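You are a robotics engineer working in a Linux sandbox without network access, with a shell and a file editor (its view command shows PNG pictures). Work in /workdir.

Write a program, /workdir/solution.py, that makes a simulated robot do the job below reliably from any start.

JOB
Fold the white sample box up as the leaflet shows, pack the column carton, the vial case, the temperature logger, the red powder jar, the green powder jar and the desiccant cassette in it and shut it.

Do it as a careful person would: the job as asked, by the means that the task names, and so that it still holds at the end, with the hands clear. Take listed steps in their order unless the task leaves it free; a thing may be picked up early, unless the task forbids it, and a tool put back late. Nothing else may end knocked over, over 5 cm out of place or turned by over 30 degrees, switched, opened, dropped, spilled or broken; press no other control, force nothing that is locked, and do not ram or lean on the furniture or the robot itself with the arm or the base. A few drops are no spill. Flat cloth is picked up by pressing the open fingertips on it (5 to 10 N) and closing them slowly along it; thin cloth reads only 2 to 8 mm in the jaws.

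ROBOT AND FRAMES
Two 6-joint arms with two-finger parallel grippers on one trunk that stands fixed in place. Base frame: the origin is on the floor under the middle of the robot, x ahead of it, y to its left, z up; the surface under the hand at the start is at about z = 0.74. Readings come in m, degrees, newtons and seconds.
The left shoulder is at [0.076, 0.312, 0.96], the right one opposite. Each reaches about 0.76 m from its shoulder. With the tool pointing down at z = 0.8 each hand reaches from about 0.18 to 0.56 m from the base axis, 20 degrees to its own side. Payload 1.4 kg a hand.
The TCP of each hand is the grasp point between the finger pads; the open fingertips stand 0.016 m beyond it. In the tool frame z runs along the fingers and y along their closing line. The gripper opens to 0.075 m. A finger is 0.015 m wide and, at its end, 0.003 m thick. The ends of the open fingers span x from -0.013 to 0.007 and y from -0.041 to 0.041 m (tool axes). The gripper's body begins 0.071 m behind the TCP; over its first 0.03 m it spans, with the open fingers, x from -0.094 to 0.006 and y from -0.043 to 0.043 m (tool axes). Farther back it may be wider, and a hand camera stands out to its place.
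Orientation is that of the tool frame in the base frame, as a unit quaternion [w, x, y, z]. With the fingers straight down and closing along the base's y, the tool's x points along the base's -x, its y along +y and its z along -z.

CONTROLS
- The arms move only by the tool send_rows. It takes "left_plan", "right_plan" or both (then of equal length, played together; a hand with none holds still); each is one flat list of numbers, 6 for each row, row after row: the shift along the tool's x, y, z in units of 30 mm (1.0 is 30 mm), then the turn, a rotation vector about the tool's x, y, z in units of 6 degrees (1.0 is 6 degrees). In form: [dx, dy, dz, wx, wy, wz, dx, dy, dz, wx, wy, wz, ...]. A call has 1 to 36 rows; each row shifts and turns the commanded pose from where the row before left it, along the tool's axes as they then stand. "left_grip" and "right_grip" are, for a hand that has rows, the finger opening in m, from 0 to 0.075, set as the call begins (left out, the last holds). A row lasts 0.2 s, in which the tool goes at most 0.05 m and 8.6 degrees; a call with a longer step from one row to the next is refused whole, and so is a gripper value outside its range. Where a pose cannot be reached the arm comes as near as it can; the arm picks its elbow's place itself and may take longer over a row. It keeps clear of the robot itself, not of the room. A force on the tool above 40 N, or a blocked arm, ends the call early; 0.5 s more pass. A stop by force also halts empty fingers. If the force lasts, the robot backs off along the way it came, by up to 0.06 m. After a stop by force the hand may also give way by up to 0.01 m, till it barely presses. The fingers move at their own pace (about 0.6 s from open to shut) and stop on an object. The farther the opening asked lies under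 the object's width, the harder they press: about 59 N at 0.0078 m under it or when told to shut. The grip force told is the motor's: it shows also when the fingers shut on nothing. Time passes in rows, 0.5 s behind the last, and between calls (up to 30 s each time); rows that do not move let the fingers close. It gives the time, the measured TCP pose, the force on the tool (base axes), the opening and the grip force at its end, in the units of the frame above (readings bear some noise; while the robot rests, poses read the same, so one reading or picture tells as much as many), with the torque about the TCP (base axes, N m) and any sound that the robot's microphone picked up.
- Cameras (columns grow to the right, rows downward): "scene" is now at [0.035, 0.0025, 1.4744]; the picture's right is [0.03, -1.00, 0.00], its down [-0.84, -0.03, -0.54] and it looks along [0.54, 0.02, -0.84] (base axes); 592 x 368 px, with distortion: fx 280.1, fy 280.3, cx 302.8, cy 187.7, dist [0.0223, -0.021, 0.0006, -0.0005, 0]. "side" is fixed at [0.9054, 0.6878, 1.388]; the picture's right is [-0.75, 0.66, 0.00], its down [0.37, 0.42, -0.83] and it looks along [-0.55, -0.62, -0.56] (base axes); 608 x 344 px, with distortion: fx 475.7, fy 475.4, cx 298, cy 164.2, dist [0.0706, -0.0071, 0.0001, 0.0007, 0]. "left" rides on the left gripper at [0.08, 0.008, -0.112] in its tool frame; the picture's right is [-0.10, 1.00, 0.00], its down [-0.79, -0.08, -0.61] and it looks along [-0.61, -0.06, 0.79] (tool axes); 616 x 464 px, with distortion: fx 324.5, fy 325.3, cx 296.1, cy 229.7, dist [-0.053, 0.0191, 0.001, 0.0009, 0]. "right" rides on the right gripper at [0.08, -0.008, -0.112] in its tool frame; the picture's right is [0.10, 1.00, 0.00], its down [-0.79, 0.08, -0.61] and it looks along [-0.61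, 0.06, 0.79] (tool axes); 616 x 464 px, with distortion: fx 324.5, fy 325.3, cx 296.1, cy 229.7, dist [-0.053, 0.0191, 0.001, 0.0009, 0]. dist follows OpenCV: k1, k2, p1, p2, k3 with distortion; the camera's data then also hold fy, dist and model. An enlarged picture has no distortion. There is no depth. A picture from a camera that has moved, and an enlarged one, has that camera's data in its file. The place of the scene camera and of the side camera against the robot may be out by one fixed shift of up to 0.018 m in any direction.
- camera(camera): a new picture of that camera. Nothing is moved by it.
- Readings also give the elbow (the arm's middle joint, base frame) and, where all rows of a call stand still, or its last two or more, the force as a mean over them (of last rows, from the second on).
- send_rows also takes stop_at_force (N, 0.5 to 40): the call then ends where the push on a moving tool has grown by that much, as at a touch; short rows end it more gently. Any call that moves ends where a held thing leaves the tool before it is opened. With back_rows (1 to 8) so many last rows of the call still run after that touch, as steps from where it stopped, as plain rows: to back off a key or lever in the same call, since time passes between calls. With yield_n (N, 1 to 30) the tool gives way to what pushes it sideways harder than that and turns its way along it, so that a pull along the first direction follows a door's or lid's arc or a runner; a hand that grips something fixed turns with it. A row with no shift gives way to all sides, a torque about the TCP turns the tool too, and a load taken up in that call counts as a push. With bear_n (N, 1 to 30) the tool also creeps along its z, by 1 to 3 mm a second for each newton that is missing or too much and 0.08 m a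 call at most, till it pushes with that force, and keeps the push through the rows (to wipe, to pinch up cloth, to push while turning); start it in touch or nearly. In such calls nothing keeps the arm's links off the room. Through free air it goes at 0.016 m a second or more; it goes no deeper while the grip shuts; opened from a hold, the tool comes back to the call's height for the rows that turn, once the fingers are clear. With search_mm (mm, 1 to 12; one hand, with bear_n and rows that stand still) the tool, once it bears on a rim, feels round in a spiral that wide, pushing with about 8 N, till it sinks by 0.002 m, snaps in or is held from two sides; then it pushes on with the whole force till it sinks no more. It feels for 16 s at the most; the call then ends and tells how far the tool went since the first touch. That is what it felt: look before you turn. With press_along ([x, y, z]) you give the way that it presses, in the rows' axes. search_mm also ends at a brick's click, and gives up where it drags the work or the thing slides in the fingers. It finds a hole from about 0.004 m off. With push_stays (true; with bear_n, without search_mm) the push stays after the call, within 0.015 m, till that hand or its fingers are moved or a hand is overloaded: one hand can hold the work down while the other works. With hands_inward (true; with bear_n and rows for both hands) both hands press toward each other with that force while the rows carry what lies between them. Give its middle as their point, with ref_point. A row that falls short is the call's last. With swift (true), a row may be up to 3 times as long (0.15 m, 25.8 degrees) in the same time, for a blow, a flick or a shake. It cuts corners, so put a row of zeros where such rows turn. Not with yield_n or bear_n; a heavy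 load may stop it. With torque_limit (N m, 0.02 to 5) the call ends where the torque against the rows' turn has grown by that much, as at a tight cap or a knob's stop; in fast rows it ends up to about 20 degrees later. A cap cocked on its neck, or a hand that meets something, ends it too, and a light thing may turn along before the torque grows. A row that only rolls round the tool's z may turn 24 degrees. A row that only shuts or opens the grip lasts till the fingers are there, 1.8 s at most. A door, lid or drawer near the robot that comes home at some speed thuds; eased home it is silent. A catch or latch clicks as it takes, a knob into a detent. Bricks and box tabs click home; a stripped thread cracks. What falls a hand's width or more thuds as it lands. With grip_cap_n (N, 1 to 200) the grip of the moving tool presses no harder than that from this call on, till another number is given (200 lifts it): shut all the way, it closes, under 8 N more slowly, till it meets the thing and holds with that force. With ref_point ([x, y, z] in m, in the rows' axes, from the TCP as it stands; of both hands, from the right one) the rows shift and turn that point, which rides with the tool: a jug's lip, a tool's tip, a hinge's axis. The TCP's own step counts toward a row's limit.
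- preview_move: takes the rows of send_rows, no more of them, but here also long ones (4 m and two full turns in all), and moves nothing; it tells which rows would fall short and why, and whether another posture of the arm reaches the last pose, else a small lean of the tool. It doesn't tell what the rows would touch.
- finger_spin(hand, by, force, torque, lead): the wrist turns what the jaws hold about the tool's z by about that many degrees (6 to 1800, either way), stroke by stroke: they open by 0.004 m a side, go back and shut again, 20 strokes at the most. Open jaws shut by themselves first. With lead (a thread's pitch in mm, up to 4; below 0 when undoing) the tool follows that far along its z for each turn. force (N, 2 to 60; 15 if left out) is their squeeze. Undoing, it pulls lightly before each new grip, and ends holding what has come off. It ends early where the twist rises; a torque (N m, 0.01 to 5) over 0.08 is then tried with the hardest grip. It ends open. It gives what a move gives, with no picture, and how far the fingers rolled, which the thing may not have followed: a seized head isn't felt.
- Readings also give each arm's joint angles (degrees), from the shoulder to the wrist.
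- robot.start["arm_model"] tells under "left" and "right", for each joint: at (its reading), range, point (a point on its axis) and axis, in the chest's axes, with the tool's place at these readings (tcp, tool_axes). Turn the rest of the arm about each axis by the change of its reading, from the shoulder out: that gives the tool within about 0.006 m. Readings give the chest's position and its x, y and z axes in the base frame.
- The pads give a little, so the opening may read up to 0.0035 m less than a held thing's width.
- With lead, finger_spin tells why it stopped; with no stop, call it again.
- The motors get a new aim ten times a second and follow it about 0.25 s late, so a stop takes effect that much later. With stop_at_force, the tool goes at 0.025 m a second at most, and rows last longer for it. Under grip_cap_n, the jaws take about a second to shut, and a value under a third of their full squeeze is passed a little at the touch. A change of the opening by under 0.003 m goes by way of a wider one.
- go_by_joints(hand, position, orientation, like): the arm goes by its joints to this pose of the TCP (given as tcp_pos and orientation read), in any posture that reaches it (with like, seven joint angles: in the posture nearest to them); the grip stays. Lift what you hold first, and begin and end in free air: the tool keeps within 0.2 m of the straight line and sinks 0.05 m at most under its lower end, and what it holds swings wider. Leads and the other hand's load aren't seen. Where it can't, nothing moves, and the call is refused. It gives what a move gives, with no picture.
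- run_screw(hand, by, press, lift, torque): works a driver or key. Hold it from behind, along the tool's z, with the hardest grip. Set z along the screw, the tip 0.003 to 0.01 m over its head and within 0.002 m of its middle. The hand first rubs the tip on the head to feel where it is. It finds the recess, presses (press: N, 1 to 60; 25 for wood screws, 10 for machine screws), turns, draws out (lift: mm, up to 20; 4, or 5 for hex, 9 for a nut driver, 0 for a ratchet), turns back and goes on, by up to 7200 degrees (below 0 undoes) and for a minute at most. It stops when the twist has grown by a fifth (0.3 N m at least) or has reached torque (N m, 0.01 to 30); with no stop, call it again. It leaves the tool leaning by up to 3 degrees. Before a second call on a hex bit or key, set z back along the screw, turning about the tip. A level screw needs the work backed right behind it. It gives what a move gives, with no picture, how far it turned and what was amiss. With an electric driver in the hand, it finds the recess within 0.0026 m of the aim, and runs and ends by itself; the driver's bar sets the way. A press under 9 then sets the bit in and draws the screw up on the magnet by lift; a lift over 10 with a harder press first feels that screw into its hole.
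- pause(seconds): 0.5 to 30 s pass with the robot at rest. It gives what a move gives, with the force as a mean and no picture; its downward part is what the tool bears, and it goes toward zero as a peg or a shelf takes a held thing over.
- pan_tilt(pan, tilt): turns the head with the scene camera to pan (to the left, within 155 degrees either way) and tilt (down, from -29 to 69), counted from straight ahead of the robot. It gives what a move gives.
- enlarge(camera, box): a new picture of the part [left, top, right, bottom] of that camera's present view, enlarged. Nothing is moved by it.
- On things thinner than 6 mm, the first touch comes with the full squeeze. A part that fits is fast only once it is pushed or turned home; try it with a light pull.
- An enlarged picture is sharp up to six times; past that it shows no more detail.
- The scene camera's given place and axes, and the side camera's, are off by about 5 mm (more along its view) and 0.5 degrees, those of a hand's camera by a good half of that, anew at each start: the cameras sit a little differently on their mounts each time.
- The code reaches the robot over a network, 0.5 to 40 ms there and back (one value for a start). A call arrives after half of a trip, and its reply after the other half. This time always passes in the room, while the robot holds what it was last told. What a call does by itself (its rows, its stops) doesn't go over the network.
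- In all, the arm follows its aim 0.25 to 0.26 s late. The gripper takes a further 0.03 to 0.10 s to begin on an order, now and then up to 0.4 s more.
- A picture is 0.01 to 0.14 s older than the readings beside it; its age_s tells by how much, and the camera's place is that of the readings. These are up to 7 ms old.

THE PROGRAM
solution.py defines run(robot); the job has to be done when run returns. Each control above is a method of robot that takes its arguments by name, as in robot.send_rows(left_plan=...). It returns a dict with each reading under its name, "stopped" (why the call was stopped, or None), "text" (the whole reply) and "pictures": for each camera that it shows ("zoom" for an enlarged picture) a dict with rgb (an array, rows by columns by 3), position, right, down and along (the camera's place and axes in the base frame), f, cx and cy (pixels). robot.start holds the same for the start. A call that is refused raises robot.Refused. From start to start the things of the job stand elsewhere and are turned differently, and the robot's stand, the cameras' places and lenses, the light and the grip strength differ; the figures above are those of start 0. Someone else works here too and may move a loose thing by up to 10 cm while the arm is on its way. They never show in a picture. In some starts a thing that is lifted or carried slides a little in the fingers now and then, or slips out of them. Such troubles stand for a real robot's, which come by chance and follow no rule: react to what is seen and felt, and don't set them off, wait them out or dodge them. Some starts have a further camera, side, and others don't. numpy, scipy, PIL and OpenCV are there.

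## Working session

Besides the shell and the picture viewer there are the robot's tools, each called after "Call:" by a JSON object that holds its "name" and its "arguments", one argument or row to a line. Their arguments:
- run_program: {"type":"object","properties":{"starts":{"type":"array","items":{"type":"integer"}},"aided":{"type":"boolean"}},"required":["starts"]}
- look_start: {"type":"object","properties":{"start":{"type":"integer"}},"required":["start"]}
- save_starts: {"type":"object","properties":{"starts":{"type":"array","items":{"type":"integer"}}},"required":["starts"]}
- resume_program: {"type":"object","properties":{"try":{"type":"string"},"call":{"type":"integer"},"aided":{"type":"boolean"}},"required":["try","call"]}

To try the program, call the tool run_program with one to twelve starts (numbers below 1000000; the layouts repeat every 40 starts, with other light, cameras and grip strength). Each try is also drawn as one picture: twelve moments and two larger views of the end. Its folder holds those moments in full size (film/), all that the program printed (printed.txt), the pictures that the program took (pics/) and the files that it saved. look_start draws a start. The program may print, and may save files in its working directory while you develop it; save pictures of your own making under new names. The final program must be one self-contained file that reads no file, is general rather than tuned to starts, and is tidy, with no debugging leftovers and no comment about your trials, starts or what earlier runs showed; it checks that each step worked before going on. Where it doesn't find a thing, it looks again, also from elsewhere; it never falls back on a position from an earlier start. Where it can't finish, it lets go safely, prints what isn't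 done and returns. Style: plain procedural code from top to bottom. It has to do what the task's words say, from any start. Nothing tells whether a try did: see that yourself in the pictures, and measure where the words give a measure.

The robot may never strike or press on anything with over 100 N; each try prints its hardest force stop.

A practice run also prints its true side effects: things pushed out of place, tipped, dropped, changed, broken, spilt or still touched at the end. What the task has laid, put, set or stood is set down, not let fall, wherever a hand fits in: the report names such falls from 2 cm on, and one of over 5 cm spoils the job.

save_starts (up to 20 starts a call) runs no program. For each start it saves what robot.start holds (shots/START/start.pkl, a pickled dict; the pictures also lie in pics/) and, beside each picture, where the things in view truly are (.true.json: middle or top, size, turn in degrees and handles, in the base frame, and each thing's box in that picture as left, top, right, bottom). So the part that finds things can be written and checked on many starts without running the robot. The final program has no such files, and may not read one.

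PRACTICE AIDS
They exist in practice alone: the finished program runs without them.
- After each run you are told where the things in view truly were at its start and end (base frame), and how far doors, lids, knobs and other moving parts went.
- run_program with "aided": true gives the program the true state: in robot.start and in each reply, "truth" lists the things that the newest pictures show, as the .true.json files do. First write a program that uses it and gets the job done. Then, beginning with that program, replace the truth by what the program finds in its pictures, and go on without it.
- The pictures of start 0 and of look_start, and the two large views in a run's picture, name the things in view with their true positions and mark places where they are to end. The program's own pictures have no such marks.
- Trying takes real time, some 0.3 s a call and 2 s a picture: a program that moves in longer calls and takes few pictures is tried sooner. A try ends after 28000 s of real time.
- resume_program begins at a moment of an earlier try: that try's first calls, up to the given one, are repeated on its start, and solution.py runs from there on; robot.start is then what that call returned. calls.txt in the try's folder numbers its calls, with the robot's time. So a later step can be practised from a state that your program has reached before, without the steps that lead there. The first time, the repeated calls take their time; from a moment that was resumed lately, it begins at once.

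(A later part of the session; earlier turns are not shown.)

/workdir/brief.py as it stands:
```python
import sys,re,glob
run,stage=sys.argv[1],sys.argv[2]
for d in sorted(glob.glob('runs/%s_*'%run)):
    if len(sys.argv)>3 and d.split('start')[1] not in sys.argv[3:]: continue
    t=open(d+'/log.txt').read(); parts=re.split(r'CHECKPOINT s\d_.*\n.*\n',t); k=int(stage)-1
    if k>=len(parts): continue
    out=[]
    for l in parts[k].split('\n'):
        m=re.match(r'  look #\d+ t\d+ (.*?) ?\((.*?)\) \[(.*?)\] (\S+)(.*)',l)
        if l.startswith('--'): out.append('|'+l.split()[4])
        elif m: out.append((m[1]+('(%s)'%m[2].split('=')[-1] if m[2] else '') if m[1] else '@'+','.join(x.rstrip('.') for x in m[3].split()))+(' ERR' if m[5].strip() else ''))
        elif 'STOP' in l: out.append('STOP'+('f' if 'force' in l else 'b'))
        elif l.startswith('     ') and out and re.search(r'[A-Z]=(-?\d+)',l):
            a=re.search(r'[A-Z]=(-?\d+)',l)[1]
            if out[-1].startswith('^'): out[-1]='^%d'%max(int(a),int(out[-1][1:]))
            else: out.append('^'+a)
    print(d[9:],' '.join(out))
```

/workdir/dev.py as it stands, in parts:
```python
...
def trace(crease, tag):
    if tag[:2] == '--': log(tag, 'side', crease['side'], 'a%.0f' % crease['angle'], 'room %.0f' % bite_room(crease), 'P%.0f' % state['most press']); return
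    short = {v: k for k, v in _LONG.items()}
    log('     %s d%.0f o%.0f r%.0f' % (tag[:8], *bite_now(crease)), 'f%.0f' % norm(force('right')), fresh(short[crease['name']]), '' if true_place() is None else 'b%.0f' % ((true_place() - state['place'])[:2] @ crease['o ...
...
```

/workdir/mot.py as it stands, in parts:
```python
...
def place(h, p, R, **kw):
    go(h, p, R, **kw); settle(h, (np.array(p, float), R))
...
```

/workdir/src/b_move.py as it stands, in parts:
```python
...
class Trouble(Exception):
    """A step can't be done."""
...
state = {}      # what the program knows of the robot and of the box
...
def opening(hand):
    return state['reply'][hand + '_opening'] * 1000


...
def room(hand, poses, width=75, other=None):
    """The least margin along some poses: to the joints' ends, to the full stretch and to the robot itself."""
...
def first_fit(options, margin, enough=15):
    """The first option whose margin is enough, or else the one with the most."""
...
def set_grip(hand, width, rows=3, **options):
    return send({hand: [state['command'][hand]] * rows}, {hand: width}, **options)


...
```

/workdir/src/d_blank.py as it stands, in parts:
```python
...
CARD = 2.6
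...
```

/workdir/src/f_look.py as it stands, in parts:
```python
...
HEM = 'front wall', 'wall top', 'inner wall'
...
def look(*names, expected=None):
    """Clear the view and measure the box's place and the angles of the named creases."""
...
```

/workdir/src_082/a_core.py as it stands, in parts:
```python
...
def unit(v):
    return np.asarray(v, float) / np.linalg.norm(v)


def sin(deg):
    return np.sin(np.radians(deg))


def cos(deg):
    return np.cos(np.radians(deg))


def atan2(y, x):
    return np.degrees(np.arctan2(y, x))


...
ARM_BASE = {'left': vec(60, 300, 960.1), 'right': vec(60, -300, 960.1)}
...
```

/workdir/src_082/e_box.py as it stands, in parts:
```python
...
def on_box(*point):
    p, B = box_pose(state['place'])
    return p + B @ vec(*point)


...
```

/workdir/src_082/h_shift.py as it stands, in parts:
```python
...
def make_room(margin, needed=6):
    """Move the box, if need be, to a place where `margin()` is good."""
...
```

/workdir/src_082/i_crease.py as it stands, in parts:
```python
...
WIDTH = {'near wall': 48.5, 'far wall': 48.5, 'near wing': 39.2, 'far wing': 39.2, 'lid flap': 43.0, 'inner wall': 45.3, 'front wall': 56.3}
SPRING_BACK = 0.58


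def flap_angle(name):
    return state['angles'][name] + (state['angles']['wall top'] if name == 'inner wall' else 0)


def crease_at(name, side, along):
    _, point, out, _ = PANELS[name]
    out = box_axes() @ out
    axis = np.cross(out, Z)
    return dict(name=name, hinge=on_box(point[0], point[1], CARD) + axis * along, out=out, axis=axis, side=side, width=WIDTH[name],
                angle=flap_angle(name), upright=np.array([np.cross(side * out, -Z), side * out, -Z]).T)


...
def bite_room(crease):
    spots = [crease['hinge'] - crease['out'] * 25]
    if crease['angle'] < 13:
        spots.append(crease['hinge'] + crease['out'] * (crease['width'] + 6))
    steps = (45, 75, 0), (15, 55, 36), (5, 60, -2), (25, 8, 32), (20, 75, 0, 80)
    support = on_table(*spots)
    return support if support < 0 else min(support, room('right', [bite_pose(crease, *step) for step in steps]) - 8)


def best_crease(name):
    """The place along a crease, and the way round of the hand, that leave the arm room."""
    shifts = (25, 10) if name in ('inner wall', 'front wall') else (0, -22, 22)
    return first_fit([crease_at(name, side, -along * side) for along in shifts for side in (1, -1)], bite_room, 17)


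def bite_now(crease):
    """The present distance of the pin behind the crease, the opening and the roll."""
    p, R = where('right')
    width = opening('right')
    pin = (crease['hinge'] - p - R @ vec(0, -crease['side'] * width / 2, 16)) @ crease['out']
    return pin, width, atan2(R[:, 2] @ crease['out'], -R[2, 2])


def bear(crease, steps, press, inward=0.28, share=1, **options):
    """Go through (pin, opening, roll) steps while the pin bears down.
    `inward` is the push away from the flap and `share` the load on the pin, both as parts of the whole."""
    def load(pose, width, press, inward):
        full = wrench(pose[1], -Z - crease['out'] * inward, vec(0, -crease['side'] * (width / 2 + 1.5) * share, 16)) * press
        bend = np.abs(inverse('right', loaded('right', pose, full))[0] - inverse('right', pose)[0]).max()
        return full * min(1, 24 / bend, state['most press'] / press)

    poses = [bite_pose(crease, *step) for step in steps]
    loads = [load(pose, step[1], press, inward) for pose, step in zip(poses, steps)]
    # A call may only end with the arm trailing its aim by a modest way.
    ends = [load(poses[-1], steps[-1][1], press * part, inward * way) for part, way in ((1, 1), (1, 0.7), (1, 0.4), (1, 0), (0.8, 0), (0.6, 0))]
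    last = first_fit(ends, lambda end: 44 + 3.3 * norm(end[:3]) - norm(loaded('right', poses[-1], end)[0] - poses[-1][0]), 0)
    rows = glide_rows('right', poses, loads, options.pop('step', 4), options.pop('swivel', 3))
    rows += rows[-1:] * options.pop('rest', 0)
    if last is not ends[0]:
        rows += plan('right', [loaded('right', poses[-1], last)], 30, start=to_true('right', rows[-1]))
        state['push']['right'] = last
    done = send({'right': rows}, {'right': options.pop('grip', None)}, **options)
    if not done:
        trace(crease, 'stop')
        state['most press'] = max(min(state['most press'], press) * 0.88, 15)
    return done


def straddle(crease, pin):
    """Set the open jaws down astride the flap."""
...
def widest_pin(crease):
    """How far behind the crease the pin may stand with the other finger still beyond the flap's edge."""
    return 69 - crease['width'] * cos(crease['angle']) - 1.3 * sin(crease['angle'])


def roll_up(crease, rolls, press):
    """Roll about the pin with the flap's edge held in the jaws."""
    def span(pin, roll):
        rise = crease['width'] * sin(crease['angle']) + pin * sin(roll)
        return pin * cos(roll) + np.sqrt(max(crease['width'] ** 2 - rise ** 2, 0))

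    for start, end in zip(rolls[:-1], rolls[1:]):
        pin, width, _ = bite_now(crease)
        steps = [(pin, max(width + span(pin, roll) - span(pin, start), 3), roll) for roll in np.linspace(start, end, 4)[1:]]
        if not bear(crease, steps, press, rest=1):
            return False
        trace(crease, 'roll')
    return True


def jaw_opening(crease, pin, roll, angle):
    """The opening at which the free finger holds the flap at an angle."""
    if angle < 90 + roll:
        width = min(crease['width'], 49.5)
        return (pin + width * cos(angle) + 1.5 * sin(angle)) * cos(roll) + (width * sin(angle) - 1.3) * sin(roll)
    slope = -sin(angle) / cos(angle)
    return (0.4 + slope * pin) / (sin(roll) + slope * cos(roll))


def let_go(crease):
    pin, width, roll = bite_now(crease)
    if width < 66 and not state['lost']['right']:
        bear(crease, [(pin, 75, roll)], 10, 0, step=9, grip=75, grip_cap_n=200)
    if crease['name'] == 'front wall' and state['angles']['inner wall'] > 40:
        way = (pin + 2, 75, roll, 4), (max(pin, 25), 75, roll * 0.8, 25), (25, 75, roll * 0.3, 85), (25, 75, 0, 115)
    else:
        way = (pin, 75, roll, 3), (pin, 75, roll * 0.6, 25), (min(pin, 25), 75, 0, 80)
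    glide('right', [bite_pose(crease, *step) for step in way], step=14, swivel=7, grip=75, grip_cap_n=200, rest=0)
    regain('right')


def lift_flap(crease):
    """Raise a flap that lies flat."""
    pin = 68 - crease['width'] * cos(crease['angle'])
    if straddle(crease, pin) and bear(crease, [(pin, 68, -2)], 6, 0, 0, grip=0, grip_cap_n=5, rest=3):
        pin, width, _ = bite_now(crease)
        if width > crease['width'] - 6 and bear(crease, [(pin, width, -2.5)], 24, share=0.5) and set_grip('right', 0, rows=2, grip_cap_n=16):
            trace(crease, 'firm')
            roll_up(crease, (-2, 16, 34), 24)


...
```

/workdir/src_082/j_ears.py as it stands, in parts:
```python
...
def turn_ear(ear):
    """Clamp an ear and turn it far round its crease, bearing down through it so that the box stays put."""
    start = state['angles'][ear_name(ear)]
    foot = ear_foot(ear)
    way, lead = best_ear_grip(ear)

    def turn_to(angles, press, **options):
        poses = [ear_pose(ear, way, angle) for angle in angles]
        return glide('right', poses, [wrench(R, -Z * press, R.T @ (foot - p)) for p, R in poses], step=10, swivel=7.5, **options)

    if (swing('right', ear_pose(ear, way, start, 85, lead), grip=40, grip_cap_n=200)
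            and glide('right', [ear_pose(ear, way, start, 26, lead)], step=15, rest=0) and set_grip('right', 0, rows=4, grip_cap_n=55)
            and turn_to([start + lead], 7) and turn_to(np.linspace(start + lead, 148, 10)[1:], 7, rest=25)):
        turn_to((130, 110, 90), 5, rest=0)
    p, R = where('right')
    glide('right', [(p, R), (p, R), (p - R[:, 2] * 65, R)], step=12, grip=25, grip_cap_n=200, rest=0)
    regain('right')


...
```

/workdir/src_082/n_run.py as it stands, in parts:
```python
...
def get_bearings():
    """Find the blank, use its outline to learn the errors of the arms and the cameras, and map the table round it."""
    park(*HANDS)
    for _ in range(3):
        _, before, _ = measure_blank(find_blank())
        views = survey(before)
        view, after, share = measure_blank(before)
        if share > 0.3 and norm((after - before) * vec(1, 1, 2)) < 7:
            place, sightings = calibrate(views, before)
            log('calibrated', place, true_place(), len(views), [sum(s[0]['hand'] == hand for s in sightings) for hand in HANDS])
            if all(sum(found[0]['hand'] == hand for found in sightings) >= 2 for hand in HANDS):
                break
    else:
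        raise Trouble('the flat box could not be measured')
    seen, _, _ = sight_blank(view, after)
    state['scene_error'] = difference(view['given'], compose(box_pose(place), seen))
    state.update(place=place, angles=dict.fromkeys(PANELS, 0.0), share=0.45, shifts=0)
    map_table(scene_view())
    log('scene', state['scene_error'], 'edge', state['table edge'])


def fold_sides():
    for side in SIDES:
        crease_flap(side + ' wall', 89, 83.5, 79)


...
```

```bash
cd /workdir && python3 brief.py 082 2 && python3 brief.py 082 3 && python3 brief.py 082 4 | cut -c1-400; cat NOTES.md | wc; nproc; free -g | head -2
```

```text
start0 @464,-236,-8 |-1 ^23 nS=16 @430,-230,-8 |1 ^60 nS=30(29) |1 ^123 nS=70(69) |1 ^138 nS=66(81) |1 ^138 nS=80(81) |1 ^142 nS=65(84) |1 ^140 nS=65(84) |1 ^139 STOPb ^103 nS=82 |1 ^0 STOPf ^4 fS=4 |1 ^41 fS=14 |1 ^50 fS=22 |-1 ^64 fS=38 |-1 ^122 fS=72 |-1 ^142 fS=82 |-1 ^146 fS=125
start11 @366,-138,10 |-1 ^39 nS=14 |-1 ^57 nS=28 |-1 ^122 nS=74 |-1 ^141 nS=74 |-1 ^144 nS=74 |-1 ^150 nS=74 |-1 ^158 nS=74 |-1 ^162 nS=96 |-1 ^25 fS=20 |-1 ^47 STOPf ^33 fS=32 |-1 ^118 fS=68 |-1 ^138 fS=80 |-1 ^144 fS=118
start12 |1 ^24 STOPb STOPb nS=16 |1 ^76 STOPb ^107 STOPb nS=56 |1 ^110 STOPb STOPb nS=60 |1 ^135 STOPb STOPb nS=78 |1 ^138 STOPb STOPb nS=78 |1 ^139 STOPb STOPb nS=80 |-1 ^28 STOPb STOPb fS=20 |-1 ^82 STOPb ^102 STOPb STOPb fS=53 |-1 ^110 STOPb STOPb fS=66 |-1 ^126 STOPb STOPb fS=77 |-1 ^137 STOPb STOPb fS=84
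start15 |1 ^22 nS=17(16) ERR |1 ^49 nS=24(23) ERR |1 ^71 STOPf ^102 nS=52(52) ERR @459,-262,15 ERR |1 ^118 nS=62(62) ERR |1 ^134 nS=70(72) ERR |1 ^135 nS=78(79) ERR |1 ^137 nS=78(80) ERR @442,-258,8 ERR |1 ^136 STOPf ^103 nS=79(80) ERR @440,-256,0 ERR |1 ^0 STOPf ^6 fS=7 ERR |1 ^41 fS=16 ERR |1 ^44 STOPf ^29 fS=33 ERR |1 ^121 fS=71 ERR |1 ^138 fS=80 ERR |1 ^139 fS=82 ERR |1 ^110 STOPf ^103 fS=82 ERR
start17 |1 ^37 nS=14 |1 ^57 nS=28 |1 ^127 nS=73 |1 ^139 nS=80 |1 ^141 nS=82 |1 ^142 nS=82 |1 ^6 fS=6 |1 ^22 fS=11 |-1 ^49 fS=18 |-1 ^100 fS=60 |-1 ^106 fS=64 |-1 ^136 fS=79 |-1 ^143 fS=84
start2 @359,-230,-17 |1 ^39 nS=14 |1 STOPf ^14 nS=14 |1 ^63 nS=32 |1 ^131 nS=76 |1 ^141 nS=81 |1 ^143 nS=70 |1 ^144 nS=84 |-1 ^25 fS=19 |-1 ^63 STOPf ^32 fS=38 |-1 ^120 fS=70 |-1 ^137 fS=80 |-1 ^141 fS=83 |-1 ^140 fS=84
start4 @460,-255,10 @456,-295,9 |1 ^22 STOPf ^15 nS=16(15) @414,-289,8 |1 ^57 nS=26(25) |1 ^69 STOPf ^56 nS=32(32) |1 ^112 nS=62(63) @412,-231,-0 |-1 ^133 nS=76(78) |-1 ^137 nS=79(80) |-1 ^138 nS=80(81) |1 ^27 fS=19 |1 ^58 fS=32 |1 ^120 fS=70 |1 ^134 fS=78 |-1 ^145 fS=86
start7 |-1 ^23 nS=17 |-1 ^49 nS=24 |-1 ^68 STOPb ^104 nS=53 @436,-189,11 |-1 ^118 nS=60 |-1 ^122 nS=68 |-1 ^133 nS=76 @426,-200,0 |-1 ^136 nS=78 |-1 ^136 nS=79 |1 ^7 fS=7 |1 ^40 fS=16 |1 ^44 STOPf ^27 fS=28 |1 ^121 fS=72 |1 ^136 fS=80 |1 ^138 fS=82 |-1 ^139 STOPf ^103 fS=82
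start0 @413,-281,1 @418,-307,1 nFE=86(85) @428,-285,-0 nBE=85(86) @402,-282,1 fBE=-0 fFE=90 fBE=-1 fBE=-0
start11 @369,-141,8 nFE=28 ERR nFE=92 nFE=93 @372,-168,0 ERR @372,-168,0 STOPf nBE=-2(-32) fBE=67 @398,-196,2 @400,-196,1 fFE=92 nBE=76(82) fBE=-2 nBE=84(88) fBE=-2
start12 STOPb @365,-200,-8 STOPb STOPb nFE=90 STOPb STOPb nBE=83(85) STOPb STOPb fBE=85(86) STOPb STOPb fFE=84
start15 @426,-255,8 ERR nFE=86 ERR nBE=85(86) ERR fBE=86 ERR fFE=86 ERR
start17 nFE=86 nBE=84(86) fBE=85 fFE=84
start2 nFE=89 @366,-231,-8 nBE=84(87) fBE=86 fFE=86
start4 @415,-278,1 nFE=85 @416,-308,1 nBE=86(87) @396,-285,0 fBE=86(86) fFE=86
start7 nFE=86 nBE=84(86) fBE=85 fFE=86
start12 |1 ^31 STOPb STOPb I=11 |1 ^44 STOPb STOPb I=21 |1 ^62 STOPb STOPb I=32 |1 ^108 STOPb STOPb I=64 |1 ^73 STOPf ^69 STOPb STOPb I=64 |1 ^115 STOPf STOPb I=70 |1 ^37 STOPb STOPb F=16 |1 ^57 STOPb STOPb F=26 STOPb @368,-202,-9 ^69 STOPf STOPb F=44 T=28 I=42 STOPb STOPb STOPb F=48 T=29 I=47 STOPb @370,-202,-9 STOPb STOPb F=72 T=26 I=73(76) ERR F=72 T=27 I=12(76) ERR STOPb STOPb
start15 |1 ^29 I=12 ERR |1 ^49 I=24 ERR |1 ^113 I=66 ERR |1 ^36 F=12 ERR |1 ^52 F=24 ERR @393,-174,-0 ERR ^46 F=36 T=3 I=62 ERR ^70 F=44 T=4 I=56 ERR @395,-176,-0 ERR F=46 T=28 I=38 ERR @394,-174,-0 ERR F=44 T=28 I=42 ERR
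start17 |1 ^12 I=10 |1 ^49 I=23 |1 ^113 I=64 |1 ^114 I=68 |1 ^36 F=15 |1 ^55 F=26 ^64 F=40 T=2 I=62 STOPb F=44 T=30 I=40
start2 |1 ^31 I=10 |1 ^49 I=22 |1 ^69 STOPf ^32 I=34 |1 ^114 I=66 |1 ^37 F=14 |1 ^50 F=26 @385,-202,-8 ^57 F=36 T=5 I=61 ^68 F=44 T=28 I=33 F=90 T=85 I=94
start4 |1 ^38 I=14 |1 ^60 I=27 |1 ^112 I=64 |1 ^106 I=65 |1 ^109 I=66 |1 ^38 F=16 |1 ^57 F=26 @384,-204,-17 ^56 STOPf ^44 F=24 T=28 I=34 ^58 F=33 T=2 I=62 @382,-203,-17
start7 |1 ^12 I=12 |1 ^45 I=22 |1 ^112 I=66 |1 ^38 F=18 @381,-202,-8 ^45 STOPf ^29 F=20 T=2 I=62 @381,-201,-9 ^48 F=34 T=4 I=52 @381,-206,-9 ^67 F=44 T=4 I=57 STOPb F=45 T=28 I=36 @370,-221,-6 @370,-221,-6 F=46 T=3 I=57
     63    2040   11695
2
               total        used        free      shared  buff/cache   available
Mem:               3           0           3           0           0           3
```

```bash
cd /workdir && sed -n 1,200p runs/082_start2/log.txt | cut -c1-150 | head -150
```

```text
calibrated [ 321.8 -241.2  -16.1] [ 322. -243.  -16.] 13 [6, 7]
scene [-10.6   0.9   4.3   0.2  -0.1   0.1] edge 188.0
CHECKPOINT s1_34 t 55.0
   real 142 cpu 14
  make room -4 [ 368.  -228.   -16.1] 17
  look #41 t81  () [ 359. -230.  -17.] 0.49 
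-- near wall side 1 a0 room 10 P25
     firm d0 o50 r-2 f26 nS=1 b-1
     roll d-0 o50 r16 f30 nS=20 b-1
     roll d-4 o46 r35 f26 nS=39 b-1
  look #53 t107 nS=14 () [ 360. -229.  -17.] 0.48 
-- near wall side 1 a14 room 10 P25
  #58 STOP row 1 (right hand): the force on the tool passed its limit  of 5
     stop d19 o72 r-1 f0 nS=14 b1
  look #62 t125 nS=14 () [ 359. -230.  -17.] 0.48 
-- near wall side 1 a14 room 9 P19
     roll d18 o64 r14 f24 nS=38 b0
     roll d16 o58 r31 f22 nS=62 b0
     draw d14 o56 r33 f24 nS=63 b0
  look #74 t151 nS=32 () [ 357. -229.  -17.] 0.43 
-- near wall side 1 a32 room 8 P19
     roll d21 o57 r15 f22 nS=60 b-0
     roll d21 o31 r29 f20 nS=106 b-0
     draw d19 o17 r30 f21 nS=131 b-0
  look #87 t180 nS=76 () [ 357. -229.  -17.] 0.45 
-- near wall side 1 a76 room 7 P19
     flat 112 d52 o52 r27 f21 nS=113 b-1
     flat 133 d50 o39 r28 f20 nS=136 b-1
     flat 145 d44 o34 r27 f20 nS=139 b-1
     flat 153 d37 o29 r22 f22 nS=141 b-1
  look #99 t210 nS=81 () [ 358. -229.  -17.] 0.39 
-- near wall side 1 a81 room 8 P19
     flat 112 d55 o54 r27 f21 nS=117 b1
     flat 137 d52 o40 r29 f21 nS=138 b1
     flat 149 d45 o34 r27 f20 nS=142 b-0
     flat 157 d36 o27 r22 f20 nS=143 b-0
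  look #111 t239 nS=70 () [ 358. -228.  -17.] 0.35 
-- near wall side 1 a70 room 8 P19
     flat 112 d46 o46 r27 f21 nS=115 b1
     flat 141 d43 o32 r29 f20 nS=140 b1
     flat 153 d35 o26 r27 f20 nS=142 b-1
     flat 161 d26 o19 r23 f21 nS=144 b-1
  look #123 t269 nS=84 () [ 358. -228.  -17.] 0.34 
-- far wall side -1 a0 room 24 P25
     firm d20 o64 r-3 f27 fS=0 b2
     roll d21 o62 r15 f27 fS=25 b2
     roll d15 o42 r34 f24 fS=20 b-2
  look #135 t295 fS=19 () [ 356. -227.  -17.] 0.35 
-- far wall side -1 a19 room 24 P25
     roll d26 o63 r15 f24 fS=47 b2
     roll d22 o50 r31 f23 fS=63 b-4
     draw d16 o38 r32 f22 fS=58 b-14
     draw d16 o37 r32 f26 fS=58 b-14
  #145 STOP row 2 (right hand): the force on the tool passed its limit  of 4
     stop d16 o45 r33 f2 fS=32 b-13
  look #149 t322 fS=38 () [ 342. -221.  -16.] 0.31 
-- far wall side -1 a38 room 26 P15
     roll d32 o55 r15 f14 fS=73 b2
     roll d32 o36 r30 f19 fS=107 b2
     draw d32 o26 r31 f24 fS=120 b2
  look #162 t352 fS=70 () [ 343. -221.  -16.] 0.29 
-- far wall side -1 a70 room 26 P15
     flat 112 d58 o55 r27 f18 fS=109 b1
     flat 133 d57 o44 r28 f20 fS=124 b1
     flat 145 d53 o38 r27 f17 fS=134 b1
     flat 153 d48 o34 r22 f20 fS=137 b1
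  look #174 t380 fS=80 () [ 343. -222.  -16.] 0.29 
-- far wall side -1 a80 room 26 P15
     flat 112 d66 o62 r27 f20 fS=110 b1
     flat 137 d65 o47 r29 f21 fS=131 b1
     flat 149 d61 o41 r26 f18 fS=139 b1
     flat 157 d54 o36 r22 f18 fS=141 b-1
  look #186 t410 fS=83 () [ 341. -221.  -15.] 0.28 
-- far wall side -1 a83 room 26 P15
     flat 112 d71 o64 r27 f19 fS=111 b1
     flat 141 d66 o49 r26 f20 fS=133 b1
     flat 153 d60 o42 r24 f18 fS=139 b0
     flat 161 d49 o32 r23 f16 fS=140 b0
  look #198 t438 fS=84 () [ 340. -220.  -15.] 0.28 
CHECKPOINT s2_198 t 437.9
   real 870 cpu 35
  look #208 t468 nFE=89 () [ 336. -223.  -18.] 0.30 
  make room -16 [ 368. -228.   -8.] 13
  look #218 t490  () [ 366. -231.   -8.] 0.33 
  look #228 t515 nBE=84 (nBE=87) [ 364. -231.   -8.] 0.36 
  look #238 t545 fBE=86 () [ 362. -231.   -8.] 0.35 
  look #248 t574 fFE=86 () [ 371. -232.   -8.] 0.37 
CHECKPOINT s3_248 t 574.0
   real 1163 cpu 42
-- inner wall side 1 a0 room 27 P25
     firm d14 o58 r-2 f28 I=-0 b2
     roll d14 o57 r16 f27 I=11 b2
     roll d11 o51 r35 f26 I=31 b1
  look #260 t598 I=10 () [ 372. -231.   -8.] 0.39 
-- inner wall side 1 a10 room 26 P25
     firm d16 o59 r-2 f26 I=10 b1
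     roll d18 o57 r16 f27 I=26 b0
     roll d15 o51 r35 f26 I=49 b0
  look #272 t622 I=22 () [ 372. -231.   -8.] 0.39 
-- inner wall side 1 a22 room 26 P25
     roll d27 o62 r15 f24 I=42 b1
     roll d26 o53 r31 f24 I=69 b1
  #280 STOP row 1 (right hand): the force on the tool passed its limit  of 4
     stop d19 o47 r32 f1 I=32 b-9
  look #284 t644 I=34 () [ 372. -241.   -8.] 0.38 
-- inner wall side 1 a34 room 27 P16
     roll d31 o49 r14 f17 I=69 b1
     roll d31 o33 r30 f21 I=101 b1
     draw d30 o25 r31 f22 I=114 b1
  look #297 t671 I=66 () [ 372. -239.   -8.] 0.36 
-- front wall side 1 a0 room 31 P25
     firm d4 o52 r-3 f27 F=1 b-4
     roll d5 o52 r16 f27 F=18 b-4
     roll d6 o52 r34 f29 F=37 b-4
  look #309 t694 F=14 () [ 371. -255.   -8.] 0.36 
-- front wall side 1 a14 room 32 P25
     roll d17 o64 r15 f25 F=37 b1
     roll d15 o61 r31 f24 F=50 b0
     draw d13 o61 r31 f28 F=50 b0
  look #322 t722 F=26 () [ 370. -264.   -8.] 0.37 
  make room -25 [ 380. -200.   -8.] 13
  look #332 t744  () [ 385. -202.   -8.] 0.32 
     roll d22 o60 r20 f24 F=57 b1
#339 F80 d18.7 o50.1 r31.4 g1 F=66 T=2 I=64 nS=82 fS=84 nFE=85 fFE=86 [-1. -8. -1.]
  look #344 t771 F=36 T=5 I=61 () [ 382. -213.   -9.] 0.30 
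     roll d27 o56 r20 f24 F=68 b-1
#351 F80 d25.6 o52.8 r30.6 g0 F=80 T=1 I=61 nS=82 fS=82 nFE=88 fFE=88 [ 2. -1.  1.]
  look #356 t802 F=44 T=28 I=33 () [ 384. -215.   -9.] 0.29 
CHECKPOINT front356 t 802.5
#362 F58 d26.7 o60.8 r12.7 g0 F=58 T=2 I=65 nS=82 fS=81 nFE=85 fFE=86 [ 1. -1. -0.]
#363 F73 d26.5 o54.9 r24.3 g0 F=75 T=1 I=62 nS=82 fS=81 nFE=87 fFE=86 [ 1. -1. -0.]
#364 F85 d27.0 o50.8 r34.6 g0 F=88 T=1 I=62 nS=82 fS=81 nFE=89 fFE=89 [ 1. -1. -0.]
#367 goal 57,61 at 62,58 roll27 F [ 0. -2. -5.] o46 g1 F=88 T=4 I=85 nS=82 fS=81 nFE=89 fFE=89 [ 1. -1. -0.]
#368 goal 57,53 at 63,47 roll27 F [-0. -2. -8.] o46 g1 F=88 T=7 I=105 nS=82 fS=82 nFE=89 fFE=89 [ 1. -1. -0.]
#369 goal 60,43 at 65,40 roll27 F [ -0.   1. -10.] o46 g2 F=90 T=10 I=115 nS=83 fS=83 nFE=90 fFE=90 [ 1. -1. -0.]
#370 goal 65,36 at 66,39 roll28 F [ -0.   3. -10.] o47 g4 F=90 T=11 I=116 nS=84 fS=84 nFE=90 fFE=90 [ 1. -1. -0.]
#371 goal 72,30 at 66,39 roll24 F [  0.   5. -11.] o47 g4 F=90 T=11 I=118 nS=84 fS=84 nFE=90 fFE=90 [ 1. -1. -0.]
#373 goal 0,1 at 72,35 roll14 F [  0.   0. -13.] o18 g51 F=90 T=24 I=122 nS=86 fS=85 nFE=90 fFE=90 [ 1.  0. -0.]
#375 goal 78,34 at 80,32 roll3 F [-2. -0. -3.] o8 g51 F=91 T=57 I=122 nS=88 fS=88 nFE=90 fFE=90 [14. -4. -0.]
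#376 goal 74,32 at 77,28 roll1 F [-1.  0. -2.] o22 g2 F=88 T=43 I=108 nS=88 fS=88 nFE=89 fFE=89 [ 8.  8. -0.]
#377 goal 74,14 at 83,2 roll0 F [-1.  0. -7.] o22 g1 F=90 T=46 I=117 nS=88 fS=87 nFE=90 fFE=90 [ 7. 15. -0.]
#378 goal 79,14 at 89,2 roll-1 F [-1. -1. -5.] o9 g42 F=91 T=58 I=122 nS=88 fS=88 nFE=90 fFE=90 [ 8.  9. -0.]
#385 goal 0,29 at 89,3 roll-1 F [-0. -0. -1.] o9 g8 F=90 T=67 I=112 nS=88 fS=88 nFE=90 fFE=90 [8. 8. 1.]
#386 goal 15,0 at 86,3 roll-1 F [-0. -0. -0.] o15 g0 F=90 T=70 I=108 nS=88 fS=88 nFE=90 fFE=90 [8. 8. 1.]
#387 goal 26,0 at 82,5 roll-1 F [-0. -1. -2.] o26 g0 F=90 T=70 I=108 nS=88 fS=88 nFE=90 fFE=90 [8. 8. 1.]
#388 goal 0,0 at 89,3 roll-1 F [-0. -0. -0.] o9 g34 F=90 T=71 I=109 nS=88 fS=88 nFE=90 fFE=90 [8. 8. 1.]
  #389 TEXT ['heard: click, click']
  look #395 t895 F=90 T=85 I=94 () [ 393. -206.   -9.] 0.25 
CHECKPOINT s4_395 t 895.4
   real 1836 cpu 67
```

```bash
cd /workdir && python3 - <<'EOF'
import re
p='src/i_crease.py'; s=open(p).read()
def rep(a,b):
    global s
    assert s.count(a)==1,(a,s.count(a)); s=s.replace(a,b)
rep("""    return dict(name=name, hinge=on_box(point[0], point[1], CARD) + axis * along, out=out, axis=axis, side=side, width=WIDTH[name],
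                angle=flap_angle(name), upright=np.array([np.cross(side * out, -Z), side * out, -Z]).T)
""","""    hinge = on_box(point[0], point[1], CARD) + axis * along
    return dict(name=name, hinge=hinge, out=out, axis=axis, side=side, width=WIDTH[name], angle=flap_angle(name),
                flex=-FLEX * out[:2] @ unit((hinge - ARM_BASE['right'])[:2]), upright=np.array([np.cross(side * out, -Z), side * out, -Z]).T)
""")
rep("SPRING_BACK = 0.58\n","SPRING_BACK = 0.58\nFLEX = 2.8      # fingertips that bear down stand so much farther out than they are read\nSIDE_WALLS = 'near wall', 'far wall'\n")
rep("""(25, 8, 32), (20, 75, 0, 80)
""","""(25, 8, 32), (20, 75, 0, 80), (55, 35, 34)
""")
rep("""def best_crease(name):
    \"\"\"The place along a crease, and the way round of the hand, that leave the arm room.\"\"\"
    shifts = (25, 10) if name in ('inner wall', 'front wall') else (0, -22, 22)
    return first_fit([crease_at(name, side, -along * side) for along in shifts for side in (1, -1)], bite_room, 17)
""","""def best_crease(name, liked):
    \"\"\"The place along a crease, and the way round of the hand, that leave the arm room.\"\"\"
    shifts = (25, 10) if name in HEM else (0, -22, 22)
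    creases = [crease_at(name, side, -along * side) for side in (liked, -liked) for along in shifts]
    return first_fit(creases, lambda crease: min(bite_room(crease), 20) - 6 * (crease['side'] != liked), 15)
""")
rep("""        state['most press'] = max(min(state['most press'], press) * 0.88, 15)
""","""        state['most press'] = max(min(state['most press'], press) * 0.9, 18) - 2
""")
rep("""def roll_up(crease, rolls, press):
    \"\"\"Roll about the pin with the flap's edge held in the jaws.\"\"\"""","""def roll_up(crease, start, end, press, **options):
    \"\"\"Roll about the pin with the flap's edge held in the jaws.\"\"\"""")
rep("""    for start, end in zip(rolls[:-1], rolls[1:]):
        pin, width, _ = bite_now(crease)
        steps = [(pin, max(width + span(pin, roll) - span(pin, start), 3), roll) for roll in np.linspace(start, end, 4)[1:]]
        if not bear(crease, steps, press, rest=1):
            return False
        trace(crease, 'roll')
    return True
""","""    pin, width, _ = bite_now(crease)
    steps = [(pin, max(width + span(pin, roll) - span(pin, start), 3), roll) for roll in np.linspace(start, end, 4)[1:]]
    done = bear(crease, steps, press, rest=1, **options)
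    if done: trace(crease, 'roll')
    return done
""")
rep("""    if angle < 90 + roll:
        width""","""    pin += crease['flex']
    if angle < 90 + roll:
        width""")
rep("state['angles']['inner wall'] > 40:","flap_angle('inner wall') > 40:")
i=s.index("def lift_flap")
s=s[:i]+'''def dwell(seconds):
    set_grip('right', None, rows=int(seconds * 5))


def lift_flap(crease):
    """Raise a flap that lies flat."""
    pin = 68 - crease['width'] * cos(crease['angle'])
    if straddle(crease, pin) and bear(crease, [(pin, 68, -2)], 6, 0, 0, grip=0, grip_cap_n=5, rest=3):
        pin, width, _ = bite_now(crease)
        if width > crease['width'] - 6 and bear(crease, [(pin, width, -3.5)], 24, share=0.3) and set_grip('right', 0, rows=2, grip_cap_n=16):
            trace(crease, 'firm')
            if roll_up(crease, -3, 16, 24) and roll_up(crease, 16, 34, 24, grip_cap_n=11):
                dwell(1.5)


def catch_flap(crease, pin, stop, roll):
    """Close on the edge of a partly raised flap, no farther than `stop`, and roll it up. True if the pin kept its place."""
    if not (straddle(crease, pin) and bear(crease, [(pin, 75, -2)], 22, share=0.8)
            and bear(crease, [(pin, 67, -2)], 22, share=0.8, grip=stop, grip_cap_n=11, rest=2) and roll_up(crease, -2, 15, 22)):
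        return False
    pin = bite_now(crease)[0]
    return roll_up(crease, 15, roll, 22, grip_cap_n=9) and bite_now(crease)[0] > pin - 4


def tip_flap(crease, target):
    """Turn a partly raised flap over to an angle, or as far as it goes without the box slipping."""
    pin = widest_pin(crease)
    going = catch_flap(crease, pin, jaw_opening(crease, pin - 3, 25, target - 18), 30)
    for _ in range(4):
        pin, width, _ = bite_now(crease)
        last = jaw_opening(crease, pin - 1, 30, target)
        if not going or not last + 2.5 < width < jaw_opening(crease, pin, 30, 75):
            break
        goal = max(width - 18, last)
        cap = 13 if width > jaw_opening(crease, pin, 30, 92) else 25
        going = bear(crease, [(pin, goal, 30)], 22 if cap < 20 else 19, 0.25, rest=1, grip=goal, grip_cap_n=cap) and opening('right') < width - 3
        trace(crease, 'draw')
    if not state['lost']['right']:
        dwell(3)


def overbend_flap(crease, target):
    """Bend a standing flap far over and keep it there a while, so that it springs back to upright."""
    def bend(angle, most, load, cap=40, rest=0):
        pin, radius = bite_now(crease)[0], 0.65 * crease['width']
        roll = min(atan2(radius * sin(angle), pin + crease['flex'] + radius * cos(angle)), most)
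        width = min(jaw_opening(crease, pin, roll, angle), 73)
        done = bear(crease, [(pin, width, roll)], *load, rest=rest, grip=width, grip_cap_n=cap)
        if done: trace(crease, 'flat %d' % angle)
        return done

    pin = min(widest_pin(crease) + 1, crease['width'] + 15)
    if not (straddle(crease, pin) and bear(crease, [(pin, 75, -2), (pin, 75, 10)], 18, 0.15, swivel=5)):
        return
    for angle, roll, load in ((77, 26, (18, 0.22, 1)), (112, 30, (18, 0.22, 1)), (132, 35, (20, 0.25, 0.5)), (152, 25, (18, 0.1, 0))):
        if crease['angle'] + 7 < angle < target - 6 and not (angle > 140 and crease['name'] in SIDE_WALLS) and not bend(angle, roll, load):
            return
    if crease['name'] in SIDE_WALLS:
        # The ears scrape on the bottom from here on, so the outer finger has to bear the load.
        pin, width, roll = bite_now(crease)
        if bear(crease, [(pin, width, roll - 3)], 25, 0.28, -1, rest=1):
            trace(crease, 'shift')
            bend(target, 34, (25, 0.25, -1), 18, 26)
    else:
        bend(target, 30, (18, 0.1, 0), 40, 26)


def crease_flap(name, rest, good, fair):
    """Work a flap until it stands by itself at about `rest` degrees; `good` is enough, and `fair` will do after some tries."""
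    target, bends, liked = rest / SPRING_BACK, 0, -1 if name == 'far wall' else 1
    ears = [name.replace('wall', end + ' ear') for end in ('front', 'back') if name in SIDE_WALLS]
    state['most press'] = 25
    for _ in range(12):
        if flap_angle(name) >= (good if bends < 3 else fair):
            return
        make_room(lambda: bite_room(best_crease(name, liked)), 3)
        crease = best_crease(name, liked)
        state['most press'] = min(state['most press'] + 2, 25)
        trace(crease, '-- ' + name)
        if crease['angle'] < 13:
            lift_flap(crease)
        elif crease['angle'] < 45:
            tip_flap(crease, min(target, 124))
        else:
            overbend_flap(crease, min(target + 4 * bends, 172))
            bends += 1
        let_go(crease)
        look(name, *ears)
        if flap_angle(name) < crease['angle'] + 2:
            liked = -crease['side']
    if flap_angle(name) < fair:
        raise Trouble('the %s would not stay up' % name)
'''
open(p,'w').write(s)

p='src/j_ears.py'; s=open(p).read()
rep("""set_grip('right', 0, rows=4, grip_cap_n=55)
            and turn_to""","""set_grip('right', 0, rows=4, grip_cap_n=55)
            and opening('right') > 1 and turn_to""")
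open(p,'w').write(s)
p='src/n_run.py'; s=open(p).read()
rep(">= 2 for hand",">= 3 for hand")
rep("' wall', 89, 83.5, 79)","' wall', 86.5, 83.5, 79)")
open(p,'w').write(s)
EOF
cat t.py; cat off.py; ls runs/082_start7/pics | head -20; ls runs/082_start7/looks | grep p0; grep -h "earlog\|g5[0-9]" runs/082_start2/log.txt | head -3
```

```text
exec(open('off.py').read())
import json,time
def log(*a): print(*a)
def shift_box(goal): state['place']=goal+0.; state['shifts']=0
for st,edge in ((17,262),(4,308),(2,195),(15,304),(12,195),(11,195)):
    begin_off(st)
    for h in HANDS:
        p,R=park_pose(h); q=Rotation.from_matrix(R).as_quat(); state['reply'][h+'_tcp_pos']=p/1000; state['reply'][h+'_orientation']=np.roll(q,1); state['command'][h]=p,R
    T={t['name']:t for ff in glob.glob(f'shots/{st}/pics/*.true.json') for t in (lambda d:d if isinstance(d,list) else d.get('things',d))(json.load(open(ff)))}
    b=T['white sample box']; pl=state['place']=vec(b['centre'][0]*1e3,b['centre'][1]*1e3,b['yaw']%360-180); A=state['angles']={n:0 for n in PANELS}
    P=map_points(); ty=T['vial case']['centre'][1]*1e3-42
    other=(P[...,1]>ty-112)|((P[...,0]>edge+(345 if edge<200 else 395))&(P[...,1]>pl[1]-200))
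    state['free']=cv2.distanceTransform(1-other.astype(np.uint8),cv2.DIST_L2,3)*4; state['table edge']=edge; state['shifts']=0
    print('START',st,pl); t=time.time()
    for n in ('near wall','far wall'): print(n,end=' '); make_room(lambda: bite_room(best_crease(n)),3); A[n]=85
    print('ears',end=' '); make_room(lambda: least(ear_room(o,*best_ear_grip(o)) for o in EARS),5)
    for e in EARS: A[ear_name(e)]=85
    for n,a in (('inner wall',72),('front wall',25)): print(n,end=' '); make_room(lambda: bite_room(best_crease(n)),3); A[n]=a
    print('hem',end=' '); make_room(hem_room); A.update({'front wall':90,'wall top':86,'inner wall':94})
    for n,a in (('near wing',92),('far wing',92),('lid flap',72)): print(n,end=' '); make_room(lambda: bite_room(best_crease(n)),3); A[n]=a
    print('lid',end=' '); make_room(lid_room); print('time',round(time.time()-t))
import glob,pickle,os,json
for _f in sorted(glob.glob('/workdir/src/*.py')): exec(compile(open(_f).read(),_f,'exec'))
from tools import loadpic
from PIL import Image
np.set_printoptions(suppress=True,linewidth=200,precision=1)
class _R: pass
def begin_off(start):
    r=_R(); r.start=pickle.load(open(f'/workdir/shots/{start}/start.pkl','rb')); begin(r)
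def load_ck(run,name):
    s,_=pickle.load(open(f'/workdir/runs/{run}/ck_{name}.pkl','rb')); state.update(s)
def view_off(path):
    pic=loadpic(path); kind=os.path.basename(path)[4:-4]
    if kind in HANDS:
        read=compose(given_pose(pic),invert(state['mount'][kind]))
        v=make_view(pic,hand_camera_pose(kind,to_true(kind,read))); v.update(hand=kind,read=read)
    else:
        v=make_view(pic,nudged(given_pose(pic),state['scene_error'])); v['given']=given_pose(pic)
    return v
def dots(im,px,col,r=1):
    for q in np.clip(px,-999,9999): cv2.circle(im,(int(round(q[0])),int(round(q[1]))),r,col,-1)
def grid(ims,cols,path='/workdir/v/a.png',sc=1):
    h=max(i.shape[0] for i in ims); w=max(i.shape[1] for i in ims)
    W=np.zeros((h*((len(ims)+cols-1)//cols),w*cols,3),np.uint8)
    for k,i in enumerate(ims): W[(k//cols)*h:(k//cols)*h+i.shape[0],(k%cols)*w:(k%cols)*w+i.shape[1]]=i
    if sc!=1: W=cv2.resize(W,None,fx=sc,fy=sc,interpolation=cv2.INTER_AREA)
    Image.fromarray(W).save(path)
000_left.json
000_left.png
000_right.json
000_right.png
000_scene.json
000_scene.png
000_side.json
000_side.png
003_scene.json
003_scene.png
004_zoom.json
004_zoom.png
006_right.json
006_right.png
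009_right.json
009_right.png
011_right.json
011_right.png
014_right.json
014_right.png
p0405_side.png
p0406_scene.png
p0437_side.png
p0438_scene.png
#373 goal 0,1 at 72,35 roll14 F [  0.   0. -13.] o18 g51 F=90 T=24 I=122 nS=86 fS=85 nFE=90 fFE=90 [ 1.  0. -0.]
#375 goal 78,34 at 80,32 roll3 F [-2. -0. -3.] o8 g51 F=91 T=57 I=122 nS=88 fS=88 nFE=90 fFE=90 [14. -4. -0.]
```

```bash
cd /workdir && sed -n 199,206p runs/082_start2/calls.txt | cut -c1-300; grep -h -o "o [0-9.]* g [2-5][0-9]" runs/*/log.txt | sort | uniq -c | sort -k3,3n | head -40; cat tools.py; ls runs/082_start7/pics | tail -30 | tr '\n' ' '; cat src/c_cam.py
```

```text
199 443.9 s send_rows
200 445.6 s send_rows
201 447.1 s send_rows
202 448.2 s send_rows
203 456.1 s send_rows
204 459.8 s send_rows
205 462.2 s send_rows
206 464.5 s send_rows
      1 o 0.0 g 26
      1 o 0.0 g 27
      1 o 0.0 g 28
      1 o 0.0 g 30
      2 o 0.0 g 29
      2 o 0.0 g 34
      2 o 0.0 g 38
      2 o 0.0 g 41
      3 o 0.0 g 23
      4 o 0.0 g 32
      4 o 0.0 g 36
      8 o 0.0 g 40
     13 o 0.0 g 35
      1 o 2.1 g 53
     42 o 2.1 g 52
      1 o 2.2 g 29
      1 o 2.2 g 30
      2 o 2.2 g 32
      4 o 2.2 g 52
      1 o 2.4 g 30
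      1 o 2.4 g 32
      2 o 2.4 g 26
      4 o 2.5 g 26
      2 o 2.9 g 52
import numpy as np, json, cv2
from PIL import Image
def loadpic(path):
    d=json.load(open(path.replace('.png','.json')))
    d={k:(np.array(v) if isinstance(v,list) else v) for k,v in d.items()}
    d['rgb']=np.array(Image.open(path).convert('RGB'))
    return d
def project(c,P):
    P=np.asarray(P,float); d=P-c['position']
    z=d@c['along']; x=d@c['right']/z; y=d@c['down']/z
    if 'dist' in c and c['dist'] is not None:
        k1,k2,p1,p2,k3=c['dist']; r2=x*x+y*y; g=1+k1*r2+k2*r2*r2+k3*r2**3
        x,y=x*g+2*p1*x*y+p2*(r2+2*x*x), y*g+p1*(r2+2*y*y)+2*p2*x*y
    return np.stack([c['cx']+c['f']*x,c['cy']+c.get('fy',c['f'])*y],-1)
def rectify(c,o,ex,ey,ur,vr,res):
    u=np.arange(ur[0],ur[1],res); v=np.arange(vr[0],vr[1],res)
    U,V=np.meshgrid(u,v)
    P=np.asarray(o)+U[...,None]*ex+V[...,None]*ey
    q=project(c,P).astype(np.float32)
    return cv2.remap(c['rgb'],q[...,0],q[...,1],cv2.INTER_CUBIC)
371_zoom.json 371_zoom.png 382_zoom.json 382_zoom.png 393_zoom.json 393_zoom.png 403_zoom.json 403_zoom.png 415_zoom.json 415_zoom.png 426_zoom.json 426_zoom.png 438_zoom.json 438_zoom.png 455_zoom.json 455_zoom.png 456_zoom.json 456_zoom.png 462_zoom.json 462_zoom.png 474_zoom.json 474_zoom.png 475_zoom.json 475_zoom.png 489_zoom.json 489_zoom.png 490_zoom.json 490_zoom.png 495_zoom.json 495_zoom.png 

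# ---------------------------------------------------------------- cameras
# A view is a dict with a picture, its lens and the camera's true pose (columns: right, down, along).

def given_pose(picture):
    axes = np.array([picture['right'], picture['down'], picture['along']], float).T
    return np.array(picture['position']) * 1000, Rotation.from_matrix(axes).as_matrix()


def compose(a, b):
    return a[0] + a[1] @ b[0], a[1] @ b[1]


def invert(a):
    return -a[1].T @ a[0], a[1].T


def nudged(pose, change):
    """A pose shifted and turned along its own axes."""
    return compose(pose, (change[:3], turn(change[3:])))


def difference(a, b):
    """The change that takes pose a to pose b."""
    p, R = compose(invert(a), b)
    return np.concatenate([p, rotvec(R)])


def make_view(picture, pose):
    rgb = np.asarray(picture['rgb'])
    dist = picture.get('dist')
    return dict(rgb=rgb, gray=cv2.GaussianBlur(rgb.astype(np.float32).mean(2), (0, 0), 0.7), pose=pose,
                f=vec(picture['f'], picture.get('fy') or picture['f']), centre=vec(picture['cx'], picture['cy']),
                dist=np.zeros(5) if dist is None else np.asarray(dist, float))


def hand_camera_pose(hand, tool, error=None):
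    return nudged(compose(tool, state['mount'][hand]), state['mount_error'][hand] if error is None else error)


def hand_view(hand):
    picture = state['robot'].camera(camera=hand)['pictures'][hand]
    read = compose(given_pose(picture), invert(state['mount'][hand]))
    view = make_view(picture, hand_camera_pose(hand, to_true(hand, read)))
    view.update(hand=hand, read=read)
    return view


def scene_view(points=None):
    """The scene camera's picture, enlarged round some points if they are given."""
    if points is None:
        picture = state['robot'].camera(camera='scene')['pictures']['scene']
        view = state['scene'] = make_view(picture, nudged(given_pose(picture), state['scene_error']))
    else:
        height, width = state['scene']['gray'].shape
        pixels = project(state['scene'], points)
        low, high = pixels.min(0), pixels.max(0)
        half = np.minimum(max(high[0] - low[0], (high[1] - low[1]) * width / height) / 2 * vec(1, height / width), vec(width, height) / 2)
        middle = np.clip((low + high) / 2, half, vec(width, height) - half)
        box = [int(v) for v in np.concatenate([middle - half, middle + half])]
        picture = state['robot'].enlarge(camera='scene', box=box)['pictures']['zoom']
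        view = make_view(picture, nudged(given_pose(picture), state['scene_error']))
    view['given'] = given_pose(picture)
    return view


def project(view, points, pose=None):
    at, axes = view['pose'] if pose is None else pose
    local = (np.asarray(points, float) - at) @ axes
    depth = np.maximum(local[..., 2], 10)
    x, y = np.clip(local[..., 0] / depth, -3, 3), np.clip(local[..., 1] / depth, -3, 3)
    k1, k2, p1, p2, k3 = view['dist']
    r2 = np.minimum(x * x + y * y, 2.5)
    gain = 1 + r2 * (k1 + r2 * (k2 + r2 * k3))
    bent = np.stack([x * gain + 2 * p1 * x * y + p2 * (r2 + 2 * x * x), y * gain + p1 * (r2 + 2 * y * y) + 2 * p2 * x * y], -1)
    return view['centre'] + view['f'] * bent


def overhead(view, image, corner, shape, size, height):
    """An image of the view laid flat on the level plane at `height`: rows run along x, columns along y."""
    rows, columns = np.mgrid[:shape[0], :shape[1]]
    points = np.stack([corner[0] + rows * size, corner[1] + columns * size, np.full(shape, height)], -1)
    pixels = project(view, points).astype(np.float32)
    limit = vec(image.shape[1], image.shape[0]) - 2
    seen = np.all((pixels > 1) & (pixels < limit), -1) & ((points - view['pose'][0]) @ view['pose'][1][:, 2] > 30)
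    return cv2.remap(image, pixels[..., 0], pixels[..., 1], cv2.INTER_LINEAR, borderMode=cv2.BORDER_REPLICATE), seen
```

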